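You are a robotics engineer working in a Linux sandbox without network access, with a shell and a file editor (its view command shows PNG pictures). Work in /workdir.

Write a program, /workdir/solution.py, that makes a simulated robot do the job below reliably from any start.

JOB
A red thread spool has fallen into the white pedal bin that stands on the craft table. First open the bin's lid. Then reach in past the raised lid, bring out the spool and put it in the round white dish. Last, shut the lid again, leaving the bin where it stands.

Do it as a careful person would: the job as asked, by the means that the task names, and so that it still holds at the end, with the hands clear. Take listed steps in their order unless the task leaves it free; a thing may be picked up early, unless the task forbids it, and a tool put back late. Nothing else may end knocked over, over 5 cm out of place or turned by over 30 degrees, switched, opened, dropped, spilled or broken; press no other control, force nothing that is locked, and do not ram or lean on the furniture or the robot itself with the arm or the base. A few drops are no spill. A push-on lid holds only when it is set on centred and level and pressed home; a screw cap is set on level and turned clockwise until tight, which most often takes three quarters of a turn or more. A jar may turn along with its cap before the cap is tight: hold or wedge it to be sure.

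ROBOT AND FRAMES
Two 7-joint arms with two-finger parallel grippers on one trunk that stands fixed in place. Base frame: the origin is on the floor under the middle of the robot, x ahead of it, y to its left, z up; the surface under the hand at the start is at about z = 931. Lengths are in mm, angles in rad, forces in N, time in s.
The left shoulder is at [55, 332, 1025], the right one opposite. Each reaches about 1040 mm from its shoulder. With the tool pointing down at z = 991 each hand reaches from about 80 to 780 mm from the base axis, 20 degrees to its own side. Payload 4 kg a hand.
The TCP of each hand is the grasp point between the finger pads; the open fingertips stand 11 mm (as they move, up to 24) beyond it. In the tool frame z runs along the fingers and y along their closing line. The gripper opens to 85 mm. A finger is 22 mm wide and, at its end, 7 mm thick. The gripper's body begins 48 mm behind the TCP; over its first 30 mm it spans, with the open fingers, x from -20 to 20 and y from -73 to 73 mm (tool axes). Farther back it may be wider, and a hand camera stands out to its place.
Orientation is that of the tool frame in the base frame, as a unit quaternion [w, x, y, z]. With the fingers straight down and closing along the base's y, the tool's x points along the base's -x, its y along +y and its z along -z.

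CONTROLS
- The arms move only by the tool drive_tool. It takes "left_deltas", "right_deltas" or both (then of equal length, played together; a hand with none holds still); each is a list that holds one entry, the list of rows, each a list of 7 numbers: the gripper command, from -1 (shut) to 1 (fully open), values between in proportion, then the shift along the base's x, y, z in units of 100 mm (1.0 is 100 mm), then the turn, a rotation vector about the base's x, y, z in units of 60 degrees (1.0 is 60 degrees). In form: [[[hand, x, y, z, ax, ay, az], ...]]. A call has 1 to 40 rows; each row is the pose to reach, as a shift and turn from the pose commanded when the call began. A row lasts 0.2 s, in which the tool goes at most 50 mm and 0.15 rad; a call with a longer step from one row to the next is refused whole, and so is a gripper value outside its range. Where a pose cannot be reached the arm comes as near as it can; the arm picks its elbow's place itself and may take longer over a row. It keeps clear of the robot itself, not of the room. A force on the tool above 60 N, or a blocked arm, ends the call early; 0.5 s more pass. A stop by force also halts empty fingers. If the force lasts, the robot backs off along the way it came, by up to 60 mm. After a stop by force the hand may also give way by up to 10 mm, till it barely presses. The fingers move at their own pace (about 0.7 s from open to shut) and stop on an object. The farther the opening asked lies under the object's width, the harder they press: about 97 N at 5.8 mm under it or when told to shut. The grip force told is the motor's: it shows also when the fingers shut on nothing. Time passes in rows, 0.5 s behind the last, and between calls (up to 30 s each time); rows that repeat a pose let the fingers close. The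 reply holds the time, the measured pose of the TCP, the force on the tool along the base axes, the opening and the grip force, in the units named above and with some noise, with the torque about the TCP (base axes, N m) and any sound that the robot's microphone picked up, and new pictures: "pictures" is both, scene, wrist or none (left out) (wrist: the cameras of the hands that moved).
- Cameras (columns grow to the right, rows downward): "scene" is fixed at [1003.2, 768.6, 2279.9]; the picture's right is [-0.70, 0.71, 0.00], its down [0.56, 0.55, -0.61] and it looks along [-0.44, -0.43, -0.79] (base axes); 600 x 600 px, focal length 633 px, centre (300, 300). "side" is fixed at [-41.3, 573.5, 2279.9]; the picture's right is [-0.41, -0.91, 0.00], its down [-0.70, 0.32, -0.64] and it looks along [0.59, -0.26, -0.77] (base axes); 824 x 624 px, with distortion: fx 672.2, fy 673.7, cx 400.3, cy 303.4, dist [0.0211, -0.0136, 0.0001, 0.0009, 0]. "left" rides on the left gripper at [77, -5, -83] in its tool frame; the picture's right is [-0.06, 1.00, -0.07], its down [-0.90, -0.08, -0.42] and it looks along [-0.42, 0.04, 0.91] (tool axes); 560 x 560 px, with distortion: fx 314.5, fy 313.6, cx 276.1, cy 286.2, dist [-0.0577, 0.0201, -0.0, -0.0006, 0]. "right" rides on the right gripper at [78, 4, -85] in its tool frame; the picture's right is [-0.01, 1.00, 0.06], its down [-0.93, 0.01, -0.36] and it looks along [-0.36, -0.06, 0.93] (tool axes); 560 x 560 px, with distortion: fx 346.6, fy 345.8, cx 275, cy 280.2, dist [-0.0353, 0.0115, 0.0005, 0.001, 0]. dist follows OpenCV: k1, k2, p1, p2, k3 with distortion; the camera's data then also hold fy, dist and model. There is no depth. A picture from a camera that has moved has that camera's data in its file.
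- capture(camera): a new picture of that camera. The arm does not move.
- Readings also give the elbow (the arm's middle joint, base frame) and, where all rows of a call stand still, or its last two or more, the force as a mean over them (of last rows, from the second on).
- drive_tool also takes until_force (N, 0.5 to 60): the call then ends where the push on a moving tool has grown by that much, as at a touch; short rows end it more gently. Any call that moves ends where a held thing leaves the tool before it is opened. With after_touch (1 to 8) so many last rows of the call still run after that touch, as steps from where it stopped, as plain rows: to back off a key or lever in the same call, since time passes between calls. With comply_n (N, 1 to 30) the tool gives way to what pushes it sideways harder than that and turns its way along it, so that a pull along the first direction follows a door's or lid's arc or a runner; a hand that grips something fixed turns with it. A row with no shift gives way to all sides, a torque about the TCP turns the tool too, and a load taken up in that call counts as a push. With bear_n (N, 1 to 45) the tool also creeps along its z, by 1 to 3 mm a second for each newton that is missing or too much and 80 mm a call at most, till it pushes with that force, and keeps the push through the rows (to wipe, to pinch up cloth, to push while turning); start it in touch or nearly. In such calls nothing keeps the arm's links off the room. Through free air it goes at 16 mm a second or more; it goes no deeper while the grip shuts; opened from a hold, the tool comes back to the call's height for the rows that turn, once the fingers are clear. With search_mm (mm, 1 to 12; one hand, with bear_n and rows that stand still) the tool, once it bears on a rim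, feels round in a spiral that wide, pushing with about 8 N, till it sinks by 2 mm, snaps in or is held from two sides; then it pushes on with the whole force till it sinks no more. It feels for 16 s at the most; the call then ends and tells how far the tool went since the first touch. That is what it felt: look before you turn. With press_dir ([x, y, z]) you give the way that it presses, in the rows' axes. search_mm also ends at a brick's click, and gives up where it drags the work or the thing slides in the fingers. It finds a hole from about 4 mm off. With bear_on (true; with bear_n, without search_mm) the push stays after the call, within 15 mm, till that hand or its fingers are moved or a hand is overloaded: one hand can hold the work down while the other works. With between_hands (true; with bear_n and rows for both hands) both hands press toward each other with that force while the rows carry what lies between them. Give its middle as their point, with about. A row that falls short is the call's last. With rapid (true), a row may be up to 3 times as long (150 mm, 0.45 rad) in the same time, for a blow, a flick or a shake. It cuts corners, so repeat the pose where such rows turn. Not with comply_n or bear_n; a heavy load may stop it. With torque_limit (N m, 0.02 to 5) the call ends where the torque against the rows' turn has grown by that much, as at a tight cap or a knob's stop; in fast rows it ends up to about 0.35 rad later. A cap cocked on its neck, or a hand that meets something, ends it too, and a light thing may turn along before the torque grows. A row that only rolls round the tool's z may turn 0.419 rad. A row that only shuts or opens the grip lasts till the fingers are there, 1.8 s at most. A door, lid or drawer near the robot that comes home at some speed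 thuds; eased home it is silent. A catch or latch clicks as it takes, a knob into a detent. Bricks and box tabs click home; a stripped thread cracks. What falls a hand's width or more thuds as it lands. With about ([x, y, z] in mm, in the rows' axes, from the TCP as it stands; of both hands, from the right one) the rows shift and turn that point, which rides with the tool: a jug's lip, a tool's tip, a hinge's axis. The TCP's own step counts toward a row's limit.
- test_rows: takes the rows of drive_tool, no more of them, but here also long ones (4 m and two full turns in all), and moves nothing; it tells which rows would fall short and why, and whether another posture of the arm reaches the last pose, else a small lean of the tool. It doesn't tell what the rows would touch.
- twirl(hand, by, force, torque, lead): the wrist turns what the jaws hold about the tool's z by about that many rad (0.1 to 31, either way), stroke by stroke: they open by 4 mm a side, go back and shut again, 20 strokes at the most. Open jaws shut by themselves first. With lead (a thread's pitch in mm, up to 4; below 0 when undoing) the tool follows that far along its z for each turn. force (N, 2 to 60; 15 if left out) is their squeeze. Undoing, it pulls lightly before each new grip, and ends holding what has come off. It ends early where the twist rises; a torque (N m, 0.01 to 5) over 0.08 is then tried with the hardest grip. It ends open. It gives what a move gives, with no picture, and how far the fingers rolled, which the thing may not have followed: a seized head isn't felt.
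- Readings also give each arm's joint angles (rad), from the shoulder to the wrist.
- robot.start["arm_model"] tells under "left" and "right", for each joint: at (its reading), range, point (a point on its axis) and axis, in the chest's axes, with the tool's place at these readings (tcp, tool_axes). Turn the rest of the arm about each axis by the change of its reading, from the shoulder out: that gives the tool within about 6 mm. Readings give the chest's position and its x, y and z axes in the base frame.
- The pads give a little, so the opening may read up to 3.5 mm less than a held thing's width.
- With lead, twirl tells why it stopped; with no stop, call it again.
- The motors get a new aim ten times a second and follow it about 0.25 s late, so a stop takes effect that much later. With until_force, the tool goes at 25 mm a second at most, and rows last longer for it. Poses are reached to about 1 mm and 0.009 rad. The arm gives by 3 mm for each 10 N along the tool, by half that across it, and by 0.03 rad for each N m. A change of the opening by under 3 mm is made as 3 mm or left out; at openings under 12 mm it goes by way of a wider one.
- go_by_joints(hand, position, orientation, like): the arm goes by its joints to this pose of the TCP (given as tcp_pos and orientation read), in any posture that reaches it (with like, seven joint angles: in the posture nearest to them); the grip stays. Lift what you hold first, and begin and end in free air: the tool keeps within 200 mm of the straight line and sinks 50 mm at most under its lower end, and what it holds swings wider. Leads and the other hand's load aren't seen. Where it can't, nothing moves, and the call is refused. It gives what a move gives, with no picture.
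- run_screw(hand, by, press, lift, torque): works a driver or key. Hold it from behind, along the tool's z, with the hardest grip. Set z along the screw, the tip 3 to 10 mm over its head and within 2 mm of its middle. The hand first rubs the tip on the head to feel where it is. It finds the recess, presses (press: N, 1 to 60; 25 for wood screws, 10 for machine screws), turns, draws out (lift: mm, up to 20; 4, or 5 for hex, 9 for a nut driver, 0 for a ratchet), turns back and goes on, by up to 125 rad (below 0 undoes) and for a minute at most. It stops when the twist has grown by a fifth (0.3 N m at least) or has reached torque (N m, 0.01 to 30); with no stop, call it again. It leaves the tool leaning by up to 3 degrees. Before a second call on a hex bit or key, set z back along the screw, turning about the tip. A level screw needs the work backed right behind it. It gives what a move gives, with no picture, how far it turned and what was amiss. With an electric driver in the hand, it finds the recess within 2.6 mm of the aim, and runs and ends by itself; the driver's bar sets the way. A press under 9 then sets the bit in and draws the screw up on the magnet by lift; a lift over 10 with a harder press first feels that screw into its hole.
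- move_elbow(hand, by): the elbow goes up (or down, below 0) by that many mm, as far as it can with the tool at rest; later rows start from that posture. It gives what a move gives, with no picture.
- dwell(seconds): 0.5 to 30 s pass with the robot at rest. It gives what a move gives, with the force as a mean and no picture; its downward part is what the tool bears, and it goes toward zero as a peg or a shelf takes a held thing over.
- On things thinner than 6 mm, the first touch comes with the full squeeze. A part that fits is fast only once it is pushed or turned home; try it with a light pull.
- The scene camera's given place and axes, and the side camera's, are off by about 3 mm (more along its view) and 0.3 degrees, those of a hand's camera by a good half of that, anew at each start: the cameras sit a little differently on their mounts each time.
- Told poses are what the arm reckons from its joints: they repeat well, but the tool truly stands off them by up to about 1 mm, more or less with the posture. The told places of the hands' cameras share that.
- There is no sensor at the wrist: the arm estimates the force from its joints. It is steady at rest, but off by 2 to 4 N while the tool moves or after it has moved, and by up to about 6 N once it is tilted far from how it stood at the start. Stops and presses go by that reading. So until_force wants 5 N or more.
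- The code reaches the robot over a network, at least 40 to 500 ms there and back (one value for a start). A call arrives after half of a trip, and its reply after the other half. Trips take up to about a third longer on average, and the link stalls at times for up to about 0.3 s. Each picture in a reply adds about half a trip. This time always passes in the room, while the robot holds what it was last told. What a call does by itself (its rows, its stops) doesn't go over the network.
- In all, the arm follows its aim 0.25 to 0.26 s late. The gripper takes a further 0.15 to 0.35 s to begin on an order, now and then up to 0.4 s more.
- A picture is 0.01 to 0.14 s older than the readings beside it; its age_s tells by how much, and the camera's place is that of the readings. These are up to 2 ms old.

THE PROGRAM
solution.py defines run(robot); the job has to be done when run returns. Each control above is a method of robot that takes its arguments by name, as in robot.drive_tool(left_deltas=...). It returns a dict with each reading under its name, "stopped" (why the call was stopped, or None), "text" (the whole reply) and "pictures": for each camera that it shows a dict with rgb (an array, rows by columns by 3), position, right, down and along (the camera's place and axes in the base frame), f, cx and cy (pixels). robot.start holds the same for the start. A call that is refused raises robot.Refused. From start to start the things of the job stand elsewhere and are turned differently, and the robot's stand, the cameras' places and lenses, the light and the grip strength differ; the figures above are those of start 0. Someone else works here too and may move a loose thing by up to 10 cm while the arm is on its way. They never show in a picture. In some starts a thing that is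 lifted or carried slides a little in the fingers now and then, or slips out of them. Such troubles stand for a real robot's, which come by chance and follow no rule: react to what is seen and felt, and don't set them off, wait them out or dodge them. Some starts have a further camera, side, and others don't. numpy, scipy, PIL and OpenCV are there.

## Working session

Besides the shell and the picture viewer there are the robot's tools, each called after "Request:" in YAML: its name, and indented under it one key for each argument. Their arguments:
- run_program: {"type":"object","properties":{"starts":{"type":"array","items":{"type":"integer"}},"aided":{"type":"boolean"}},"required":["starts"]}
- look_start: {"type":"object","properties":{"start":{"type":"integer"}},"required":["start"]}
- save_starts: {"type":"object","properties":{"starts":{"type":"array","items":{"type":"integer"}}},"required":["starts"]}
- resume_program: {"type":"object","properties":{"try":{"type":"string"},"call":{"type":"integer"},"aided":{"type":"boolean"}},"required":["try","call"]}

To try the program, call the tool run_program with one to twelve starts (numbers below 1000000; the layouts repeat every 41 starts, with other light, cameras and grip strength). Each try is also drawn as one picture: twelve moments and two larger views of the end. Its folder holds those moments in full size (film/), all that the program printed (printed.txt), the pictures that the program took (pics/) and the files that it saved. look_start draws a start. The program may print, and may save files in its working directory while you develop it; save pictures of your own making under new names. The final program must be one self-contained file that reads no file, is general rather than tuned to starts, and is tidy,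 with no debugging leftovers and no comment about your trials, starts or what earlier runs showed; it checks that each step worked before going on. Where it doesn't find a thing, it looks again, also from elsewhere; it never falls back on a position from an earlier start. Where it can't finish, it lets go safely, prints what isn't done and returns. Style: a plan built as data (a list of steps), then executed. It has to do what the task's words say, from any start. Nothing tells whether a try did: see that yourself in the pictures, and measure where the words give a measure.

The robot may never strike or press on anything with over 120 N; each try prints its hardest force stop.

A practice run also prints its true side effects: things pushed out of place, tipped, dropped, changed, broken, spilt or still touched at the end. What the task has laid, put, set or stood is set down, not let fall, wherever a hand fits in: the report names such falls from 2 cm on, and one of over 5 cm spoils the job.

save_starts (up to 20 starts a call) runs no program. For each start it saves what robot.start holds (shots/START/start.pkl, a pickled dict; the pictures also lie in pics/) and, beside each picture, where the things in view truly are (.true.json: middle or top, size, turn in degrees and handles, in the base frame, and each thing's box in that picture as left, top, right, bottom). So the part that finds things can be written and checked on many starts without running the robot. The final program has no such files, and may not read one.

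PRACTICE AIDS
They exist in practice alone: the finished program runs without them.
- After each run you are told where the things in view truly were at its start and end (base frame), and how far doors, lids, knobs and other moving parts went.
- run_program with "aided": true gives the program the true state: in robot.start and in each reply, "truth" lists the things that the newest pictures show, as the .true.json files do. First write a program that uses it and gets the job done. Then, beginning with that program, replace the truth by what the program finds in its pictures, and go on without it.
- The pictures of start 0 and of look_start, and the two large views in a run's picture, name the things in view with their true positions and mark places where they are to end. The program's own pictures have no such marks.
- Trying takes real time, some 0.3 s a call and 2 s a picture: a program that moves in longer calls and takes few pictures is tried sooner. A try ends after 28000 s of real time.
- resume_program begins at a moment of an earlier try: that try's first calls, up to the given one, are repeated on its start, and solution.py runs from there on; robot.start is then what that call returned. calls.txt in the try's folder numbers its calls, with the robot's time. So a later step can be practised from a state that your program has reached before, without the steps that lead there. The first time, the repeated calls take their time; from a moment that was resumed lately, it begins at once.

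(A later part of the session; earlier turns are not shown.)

Request:
run_program:
  starts: [4100,4103,4104,4109,4116,4119,4121,4122,4126,4133,4134,4136]

```text
start 4100: the program ran to its end; ended at 192 s after 71 calls; force stops 0; side effects: none; picture: runs/045_start4100/film.png
truly, at the start (base frame, mm): pedal bin lid middle [526.0, 542.0, 1329.0], turned to -0.0 degrees (shut 0.0, open 94.0); white sorting dish middle [932.0, 132.0, 950.0], turned -119.0 degrees; hello stamp middle [600.0, -401.0, 944.0], turned -96.0 degrees; brown powdered gift tag middle [613.0, -464.0, 931.0], turned -91.0 degrees; thanks stamp middle [664.0, -394.0, 944.0], turned -89.0 degrees; grey powdered gift tag middle [615.0, -518.0, 931.0], turned -95.0 degrees; pedal bin middle [527.0, 543.0, 1120.0], turned -31.0 degrees; pedal middle [440.0, 399.0, 973.0], turned to 0.0 degrees (shut 0.0, open 6.0); black ink pad lid middle [765.0, -386.0, 947.0], turned -104.0 degrees; black ink pad middle [765.0, -386.0, 940.0], turned -104.0 degrees
truly, at the end (base frame, mm): pedal bin lid middle [526.0, 543.0, 1329.0], turned to -0.0 degrees (shut 0.0, open 94.0); thread spool middle [922.0, 147.0, 950.0], turned -105.0 degrees; white sorting dish middle [931.0, 133.0, 950.0], turned -119.0 degrees; pedal middle [440.0, 399.0, 973.0], turned to 0.0 degrees (shut 0.0, open 6.0); pedal bin middle [527.0, 544.0, 1120.0], turned -31.0 degrees
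truly, parts that move: pedal bin lid turns from 0 (shut) to 94 (open) degrees: -0 at the start, -0 to 94 on the way, -0 at the end; pedal turns from 0 (shut) to 6 (open) degrees: 0 at the start, 0 to 0.4 on the way, 0 at the end
The job is done.

start 4103: the program ran to its end; ended at 184 s after 71 calls; force stops 0; side effects: none; picture: runs/045_start4103/film.png
truly, at the start (base frame, mm): pedal bin lid middle [654.0, -133.0, 1155.0], turned to -0.0 degrees (shut 0.0, open 94.0); white sorting dish middle [746.0, -447.0, 814.0], turned 8.0 degrees; pedal middle [531.0, -218.0, 835.0], turned to 0.0 degrees (shut 0.0, open 6.0); pedal bin middle [654.0, -133.0, 967.0], turned -56.0 degrees
truly, at the end (base frame, mm): pedal bin lid middle [654.0, -133.0, 1155.0], turned to -0.0 degrees (shut 0.0, open 94.0); thread spool middle [746.0, -447.0, 821.0], turned -144.0 degrees; white sorting dish middle [746.0, -447.0, 814.0], turned 9.0 degrees; pedal middle [531.0, -217.0, 835.0], turned to 0.0 degrees (shut 0.0, open 6.0)
truly, parts that move: pedal bin lid turns from 0 (shut) to 94 (open) degrees: -0 at the start, -0 to 94 on the way, -0 at the end; pedal turns from 0 (shut) to 6 (open) degrees: 0 at the start, 0 to 0.9 on the way, 0 at the end
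The job is done.

start 4104: the program ran to its end; ended at 319 s after 114 calls; force stops 0; side effects: none; picture: runs/045_start4104/film.png
truly, at the start (base frame, mm): pedal bin lid middle [667.0, 104.0, 1338.0], turned to -0.0 degrees (shut 0.0, open 94.0); white sorting dish middle [915.0, -142.0, 983.0], turned -22.0 degrees; pedal bin middle [667.0, 105.0, 1142.0], turned -31.0 degrees; pedal middle [589.0, -23.0, 1004.0], turned to -0.0 degrees (shut 0.0, open 6.0)
truly, at the end (base frame, mm): pedal bin lid middle [663.0, 101.0, 1338.0], turned to -0.0 degrees (shut 0.0, open 94.0); thread spool middle [902.0, -144.0, 984.0], turned 102.0 degrees; white sorting dish middle [915.0, -142.0, 983.0], turned -22.0 degrees
truly, parts that move: pedal bin lid turns from 0 (shut) to 94 (open) degrees: -0 at the start, -0 to 94 on the way, -0 at the end; pedal turns from 0 (shut) to 6 (open) degrees: -0 at the start, -0 to -0 on the way, -0 at the end
The spool is out of reach: drawing the bin 73 mm nearer, to be put back.
The job is done.

start 4109: the program ran to its end; ended at 193 s after 71 calls; force stops 0; side effects: none; picture: runs/045_start4109/film.png
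truly, at the start (base frame, mm): pedal bin lid middle [666.0, -236.0, 1102.0], turned to -0.0 degrees (shut 0.0, open 94.0); white sorting dish middle [707.0, -560.0, 805.0], turned 104.0 degrees; pedal middle [529.0, -230.0, 822.0], turned to -0.0 degrees (shut 0.0, open 6.0); pedal bin middle [667.0, -236.0, 937.0], turned -93.0 degrees
truly, at the end (base frame, mm): pedal bin lid middle [666.0, -236.0, 1102.0], turned to -0.0 degrees (shut 0.0, open 94.0); thread spool middle [708.0, -560.0, 812.0], turned 179.0 degrees; white sorting dish middle [707.0, -560.0, 805.0], turned 104.0 degrees; pedal middle [529.0, -230.0, 822.0], turned to -0.0 degrees (shut 0.0, open 6.0)
truly, parts that move: pedal bin lid turns from 0 (shut) to 94 (open) degrees: -0 at the start, -0 to 91.5 on the way, -0 at the end; pedal turns from 0 (shut) to 6 (open) degrees: -0 at the start, -0 to -0 on the way, -0 at the end
The job is done.

start 4116: the program ran to its end; ended at 197 s after 72 calls; force stops 0; side effects: none; picture: runs/045_start4116/film.png
truly, at the start (base frame, mm): pedal bin lid middle [380.0, 656.0, 1332.0], turned to -0.0 degrees (shut 0.0, open 94.0); white sorting dish middle [832.0, 361.0, 956.0], turned -80.0 degrees; pedal bin middle [380.0, 657.0, 1125.0], turned -23.0 degrees; pedal middle [317.0, 510.0, 980.0], turned to -0.0 degrees (shut 0.0, open 6.0); hello stamp middle [557.0, -241.0, 951.0], turned -88.0 degrees; brown powdered gift tag middle [578.0, -300.0, 938.0], turned -83.0 degrees; grey powdered gift tag middle [587.0, -353.0, 938.0], turned -87.0 degrees; thanks stamp middle [619.0, -225.0, 951.0], turned -81.0 degrees; watercolour card middle [721.0, -314.0, 938.0], turned -85.0 degrees; heat tool switch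 middle [695.0, -530.0, 984.0], turned to -12.0 degrees (shut -12.0, open 12.0); black ink pad lid middle [717.0, -205.0, 953.0], turned -96.0 degrees; black ink pad middle [717.0, -205.0, 947.0], turned -96.0 degrees; black fine-liner pen middle [470.0, 905.0, 943.0], turned -106.0 degrees; embossing heat tool middle [715.0, -528.0, 962.0], turned -175.0 degrees
truly, at the end (base frame, mm): pedal bin lid middle [381.0, 656.0, 1332.0], turned to -0.0 degrees (shut 0.0, open 94.0); thread spool middle [849.0, 365.0, 964.0], turned -122.0 degrees; white sorting dish middle [832.0, 361.0, 956.0], turned -80.0 degrees; pedal bin middle [382.0, 657.0, 1125.0], turned -24.0 degrees; pedal middle [317.0, 510.0, 980.0], turned to -0.0 degrees (shut 0.0, open 6.0); hello stamp middle [557.0, -241.0, 951.0], turned -88.0 degrees
truly, parts that move: pedal bin lid turns from 0 (shut) to 94 (open) degrees: -0 at the start, -0 to 94 on the way, -0 at the end; pedal turns from 0 (shut) to 6 (open) degrees: -0 at the start, -0 to -0 on the way, -0 at the end; heat tool switch turns from -12 (shut) to 12 (open) degrees: -12 at the start, -12 to -12 on the way, -12 at the end
The job is done.

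start 4119: the program ran to its end; ended at 224 s after 88 calls; force stops 0; side effects: none; picture: runs/045_start4119/film.png
truly, at the start (base frame, mm): pedal bin lid middle [633.0, 281.0, 1313.0], turned to -0.0 degrees (shut 0.0, open 94.0); white sorting dish middle [1001.0, -109.0, 971.0], turned -15.0 degrees; pedal middle [528.0, 182.0, 989.0], turned to -0.0 degrees (shut 0.0, open 6.0); pedal bin middle [634.0, 282.0, 1122.0], turned -47.0 degrees; black fine-liner pen middle [768.0, 448.0, 955.0], turned -135.0 degrees
truly, at the end (base frame, mm): pedal bin lid middle [633.0, 281.0, 1313.0], turned to -0.0 degrees (shut 0.0, open 94.0); thread spool middle [993.0, -115.0, 972.0], turned 105.0 degrees; white sorting dish middle [1001.0, -109.0, 971.0], turned -15.0 degrees; pedal bin middle [634.0, 282.0, 1122.0], turned -47.0 degrees; pedal middle [528.0, 182.0, 989.0], turned to -0.0 degrees (shut 0.0, open 6.0)
truly, parts that move: pedal bin lid turns from 0 (shut) to 94 (open) degrees: -0 at the start, -0 to 92.2 on the way, -0 at the end; pedal turns from 0 (shut) to 6 (open) degrees: -0 at the start, -0 to -0 on the way, -0 at the end; tweezers arm turns from 3 (shut) to 0 (open) degrees: 2.6 at the start, 2.6 to 2.6 on the way, 2.6 at the end
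The job is done.

start 4121: the program ran to its end; ended at 296 s after 107 calls; force stops 0; side effects: none; picture: runs/045_start4121/film.png
truly, at the start (base frame, mm): pedal bin lid middle [517.0, 510.0, 1378.0], turned to -0.0 degrees (shut 0.0, open 94.0); white sorting dish middle [902.0, 181.0, 990.0], turned 18.0 degrees; hello stamp middle [610.0, -385.0, 984.0], turned -94.0 degrees; brown powdered gift tag middle [624.0, -445.0, 971.0], turned -89.0 degrees; thanks stamp middle [672.0, -375.0, 984.0], turned -87.0 degrees; grey powdered gift tag middle [628.0, -497.0, 971.0], turned -93.0 degrees; pedal bin middle [517.0, 511.0, 1165.0], turned -14.0 degrees; black ink pad lid middle [770.0, -365.0, 989.0], turned -102.0 degrees; black ink pad middle [770.0, -365.0, 982.0], turned -102.0 degrees; pedal middle [481.0, 361.0, 1015.0], turned to -0.0 degrees (shut 0.0, open 6.0); watercolour card middle [763.0, -473.0, 972.0], turned -91.0 degrees; clear piercing ruler middle [763.0, -175.0, 976.0], turned -165.0 degrees
truly, at the end (base frame, mm): pedal bin lid middle [515.0, 512.0, 1378.0], turned to -0.0 degrees (shut 0.0, open 94.0); thread spool middle [889.0, 175.0, 991.0], turned -80.0 degrees; white sorting dish middle [903.0, 181.0, 990.0], turned 18.0 degrees; pedal bin middle [515.0, 513.0, 1165.0], turned -10.0 degrees; pedal middle [487.0, 362.0, 1015.0], turned to -0.0 degrees (shut 0.0, open 6.0)
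truly, parts that move: pedal bin lid turns from 0 (shut) to 94 (open) degrees: -0 at the start, -0 to 94 on the way, -0 at the end; pedal turns from 0 (shut) to 6 (open) degrees: -0 at the start, -0 to -0 on the way, -0 at the end
The spool is out of reach: drawing the bin 129 mm nearer, to be put back.
The job is done.

start 4122: the program ran to its end; ended at 274 s after 100 calls; force stops 0; side effects: none; picture: runs/045_start4122/film.png
truly, at the start (base frame, mm): pedal bin lid middle [698.0, -200.0, 1302.0], turned to -0.0 degrees (shut 0.0, open 94.0); white sorting dish middle [704.0, -761.0, 925.0], turned -105.0 degrees; pedal middle [548.0, -183.0, 949.0], turned to 0.0 degrees (shut 0.0, open 6.0); pedal bin middle [699.0, -200.0, 1094.0], turned -96.0 degrees
truly, at the end (base frame, mm): pedal bin lid middle [698.0, -194.0, 1302.0], turned to -0.0 degrees (shut 0.0, open 94.0); thread spool middle [717.0, -766.0, 933.0], turned 166.0 degrees; white sorting dish middle [704.0, -761.0, 925.0], turned -105.0 degrees
truly, parts that move: pedal bin lid turns from 0 (shut) to 94 (open) degrees: -0 at the start, -0 to 94 on the way, -0 at the end; pedal turns from 0 (shut) to 6 (open) degrees: 0 at the start, 0 to 0.3 on the way, 0 at the end
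The spool is out of reach: drawing the bin 109 mm nearer, to be put back.
The job is done.

start 4126: the program ran to its end; ended at 279 s after 96 calls; force stops 0; side effects: none; picture: runs/045_start4126/film.png
truly, at the start (base frame, mm): pedal bin lid middle [531.0, 562.0, 1396.0], turned to -0.0 degrees (shut 0.0, open 94.0); white sorting dish middle [930.0, 149.0, 1029.0], turned -140.0 degrees; hello stamp middle [546.0, -388.0, 1021.0], turned -98.0 degrees; brown powdered gift tag middle [557.0, -451.0, 1008.0], turned -93.0 degrees; thanks stamp middle [611.0, -383.0, 1021.0], turned -91.0 degrees; grey powdered gift tag middle [557.0, -507.0, 1008.0], turned -97.0 degrees; black ink pad lid middle [714.0, -380.0, 1025.0], turned -106.0 degrees; black ink pad middle [714.0, -380.0, 1018.0], turned -106.0 degrees; pedal middle [447.0, 440.0, 1049.0], turned to -0.0 degrees (shut 0.0, open 6.0); watercolour card middle [699.0, -491.0, 1008.0], turned -95.0 degrees; pedal bin middle [532.0, 563.0, 1192.0], turned -34.0 degrees; clear piercing ruler middle [721.0, -181.0, 1012.0], turned -169.0 degrees; foam-taped card layer middle [721.0, -170.0, 1009.0], turned -98.0 degrees
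truly, at the end (base frame, mm): pedal bin lid middle [537.0, 562.0, 1396.0], turned to -0.0 degrees (shut 0.0, open 94.0); thread spool middle [915.0, 159.0, 1030.0], turned -103.0 degrees; white sorting dish middle [930.0, 149.0, 1029.0], turned -140.0 degrees; pedal bin middle [538.0, 563.0, 1192.0], turned -36.0 degrees; pedal middle [451.0, 442.0, 1049.0], turned to -0.0 degrees (shut 0.0, open 6.0)
truly, parts that move: pedal bin lid turns from 0 (shut) to 94 (open) degrees: -0 at the start, -0 to 94 on the way, -0 at the end; pedal turns from 0 (shut) to 6 (open) degrees: -0 at the start, -0 to -0 on the way, -0 at the end
The spool is out of reach: drawing the bin 124 mm nearer, to be put back.
The job is done.

start 4133: the program ran to its end; ended at 185 s after 74 calls; force stops 0; side effects: none; picture: runs/045_start4133/film.png
truly, at the start (base frame, mm): pedal bin lid middle [341.0, 701.0, 1329.0], turned to -0.0 degrees (shut 0.0, open 94.0); white sorting dish middle [780.0, 432.0, 948.0], turned -168.0 degrees; pedal middle [270.0, 560.0, 971.0], turned to -0.0 degrees (shut 0.0, open 6.0); hello stamp middle [550.0, -221.0, 941.0], turned -87.0 degrees; brown powdered gift tag middle [572.0, -280.0, 928.0], turned -82.0 degrees; grey powdered gift tag middle [583.0, -333.0, 928.0], turned -86.0 degrees; pedal bin middle [341.0, 702.0, 1119.0], turned -27.0 degrees; thanks stamp middle [612.0, -203.0, 941.0], turned -80.0 degrees; heat tool switch middle [696.0, -510.0, 975.0], turned to -12.0 degrees (shut -12.0, open 12.0); watercolour card middle [717.0, -291.0, 928.0], turned -84.0 degrees; black ink pad lid middle [711.0, -181.0, 945.0], turned -95.0 degrees; black ink pad middle [711.0, -181.0, 938.0], turned -95.0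 degrees; embossing heat tool middle [716.0, -507.0, 953.0], turned -174.0 degrees
truly, at the end (base frame, mm): pedal bin lid middle [341.0, 701.0, 1329.0], turned to -0.0 degrees (shut 0.0, open 94.0); thread spool middle [790.0, 432.0, 957.0], turned -162.0 degrees; white sorting dish middle [780.0, 432.0, 948.0], turned -168.0 degrees; pedal bin middle [342.0, 702.0, 1119.0], turned -27.0 degrees; pedal middle [270.0, 561.0, 971.0], turned to -0.0 degrees (shut 0.0, open 6.0)
truly, parts that move: pedal bin lid turns from 0 (shut) to 94 (open) degrees: -0 at the start, -0 to 94 on the way, -0 at the end; pedal turns from 0 (shut) to 6 (open) degrees: -0 at the start, -0 to -0 on the way, -0 at the end; heat tool switch turns from -12 (shut) to 12 (open) degrees: -12 at the start, -12 to -12 on the way, -12 at the end
The job is done.

start 4134: the program ran to its end; ended at 271 s after 100 calls; force stops 0; side effects: none; picture: runs/045_start4134/film.png
truly, at the start (base frame, mm): pedal bin lid middle [547.0, 17.0, 1091.0], turned to -0.0 degrees (shut 0.0, open 94.0); white sorting dish middle [785.0, -164.0, 802.0], turned -105.0 degrees; pedal middle [454.0, -96.0, 818.0], turned to -0.0 degrees (shut 0.0, open 6.0); oblong card blank middle [621.0, 363.0, 785.0], turned -61.0 degrees
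truly, at the end (base frame, mm): pedal bin lid middle [547.0, 17.0, 1091.0], turned to -0.0 degrees (shut 0.0, open 94.0); thread spool middle [791.0, -162.0, 810.0], turned -160.0 degrees; white sorting dish middle [785.0, -164.0, 802.0], turned -105.0 degrees; pedal middle [454.0, -96.0, 818.0], turned to -0.0 degrees (shut 0.0, open 6.0); pedal bin middle [547.0, 17.0, 930.0], turned -40.0 degrees
truly, parts that move: pedal bin lid turns from 0 (shut) to 94 (open) degrees: -0 at the start, -0 to 91.6 on the way, -0 at the end; pedal turns from 0 (shut) to 6 (open) degrees: -0 at the start, -0 to -0 on the way, -0 at the end; embossing press crank turns from 0 (shut) to 360 (open) degrees: 0 at the start, 0 to 0 on the way, 0 at the end; circle punch lever turns from 0 (shut) to 14 (open) degrees: -0 at the start, -0 to -0 on the way, -0 at the end
The job is done.

start 4136: the program ran to its end; ended at 340 s after 132 calls; force stops 0; side effects: none; picture: runs/045_start4136/film.png
truly, at the start (base frame, mm): pedal bin lid middle [696.0, 204.0, 1334.0], turned to -0.0 degrees (shut 0.0, open 94.0); white sorting dish middle [997.0, -11.0, 965.0], turned -151.0 degrees; pedal bin middle [696.0, 205.0, 1130.0], turned -7.0 degrees; pedal middle [677.0, 42.0, 987.0], turned to -0.0 degrees (shut 0.0, open 6.0)
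truly, at the end (base frame, mm): pedal bin lid middle [698.0, 205.0, 1334.0], turned to -0.0 degrees (shut 0.0, open 94.0); thread spool middle [994.0, -10.0, 966.0], turned 108.0 degrees; white sorting dish middle [998.0, -11.0, 965.0], turned -151.0 degrees
truly, parts that move: pedal bin lid turns from 0 (shut) to 94 (open) degrees: -0 at the start, -0 to 94 on the way, -0 at the end; pedal turns from 0 (shut) to 6 (open) degrees: -0 at the start, -0 to -0 on the way, -0 at the end
The spool is out of reach: drawing the bin 117 mm nearer, to be put back.
The job is done.
```

```bash
cd /workdir && cmp solution.py final_candidate2.py && echo same; ls runs/045_start4136; head -8 runs/045_start4136/calls.txt; grep -il -E "thud|blocked|left the tool" runs/04[45]_start*/*.txt; grep -h "drawing" runs/04[45]_start*/printed.txt; grep -n "#" solution.py | grep -v -- "-----"
```

```text
same
calls.txt
film
film.png
pics
printed.txt
solution.py
1 0.2 s capture
2 7.6 s go_by_joints
3 9.7 s go_by_joints
4 9.8 s capture
5 18.2 s go_by_joints
6 18.3 s capture
7 25.0 s go_by_joints
8 27.5 s go_by_joints
The spool is out of reach: drawing the bin 75 mm nearer, to be put back.
The spool is out of reach: drawing the bin 73 mm nearer, to be put back.
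The spool is out of reach: drawing the bin 129 mm nearer, to be put back.
The spool is out of reach: drawing the bin 109 mm nearer, to be put back.
The spool is out of reach: drawing the bin 124 mm nearer, to be put back.
The spool is out of reach: drawing the bin 117 mm nearer, to be put back.
292:LID_OPEN = np.radians(94)     # the hinge's stop
293:LID_PUSHED = np.radians(92)   # how far the finger takes the lid: past its balance, short of the stop
294:LID_LEFT = np.radians(-2.3)   # where on the arc the lower finger is well clear of the shut lid's tab
552:        # A safety distance that the path's ends break anyway must not crowd the path against the bin.
599:LID_STANDOFF = 50.0   # the fingers come to the lid and leave it along their own length
813:WORKPLACE = (550, 1050)   # how far things are looked for along x and y, from the middle of the arms' reach
814:BIN_RADIUS = 125.0        # of a pedal bin of the usual size
1013:Hold = namedtuple("Hold", "spool centre axis")   # the spool's centre and axis in the tool's axes
1173:HOVER = 200.0   # the TCP's height over the bin's floor from which the hand camera sees all of that floor
1174:REACH = 1040.0  # from a shoulder
1175:PLAY = 20.0     # how much wider than the spool the fingers open to go round it
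1176:GRAZE = 6.0     # how much of the usual distance from the table the fingertips may use up for a grip
1665:# `back`: how many steps to go back when the check fails. `vital`: whether the later steps depend on this one.
```

View /workdir/runs/045_start4136/film.png

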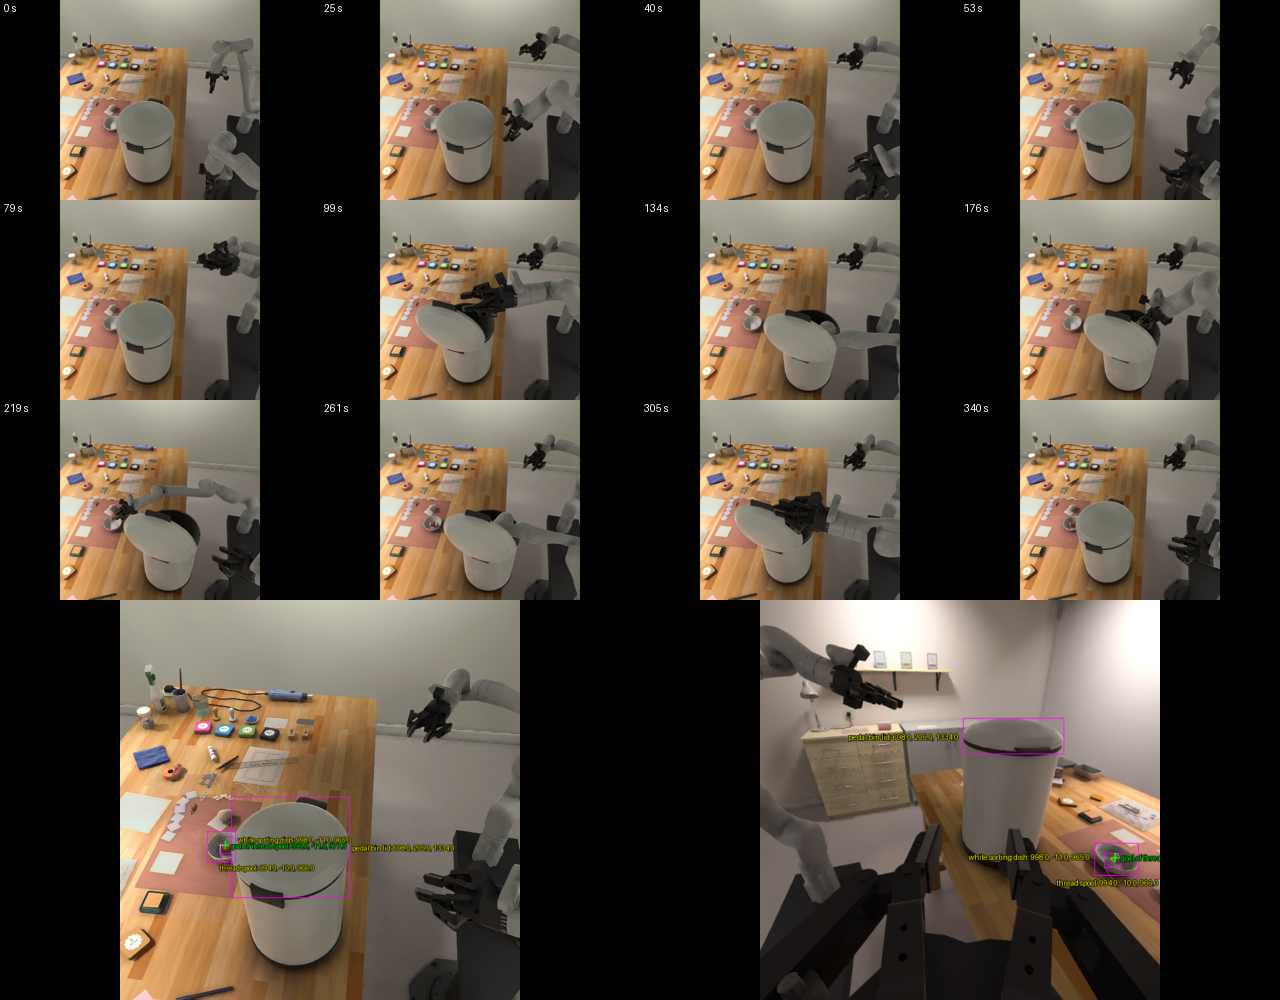

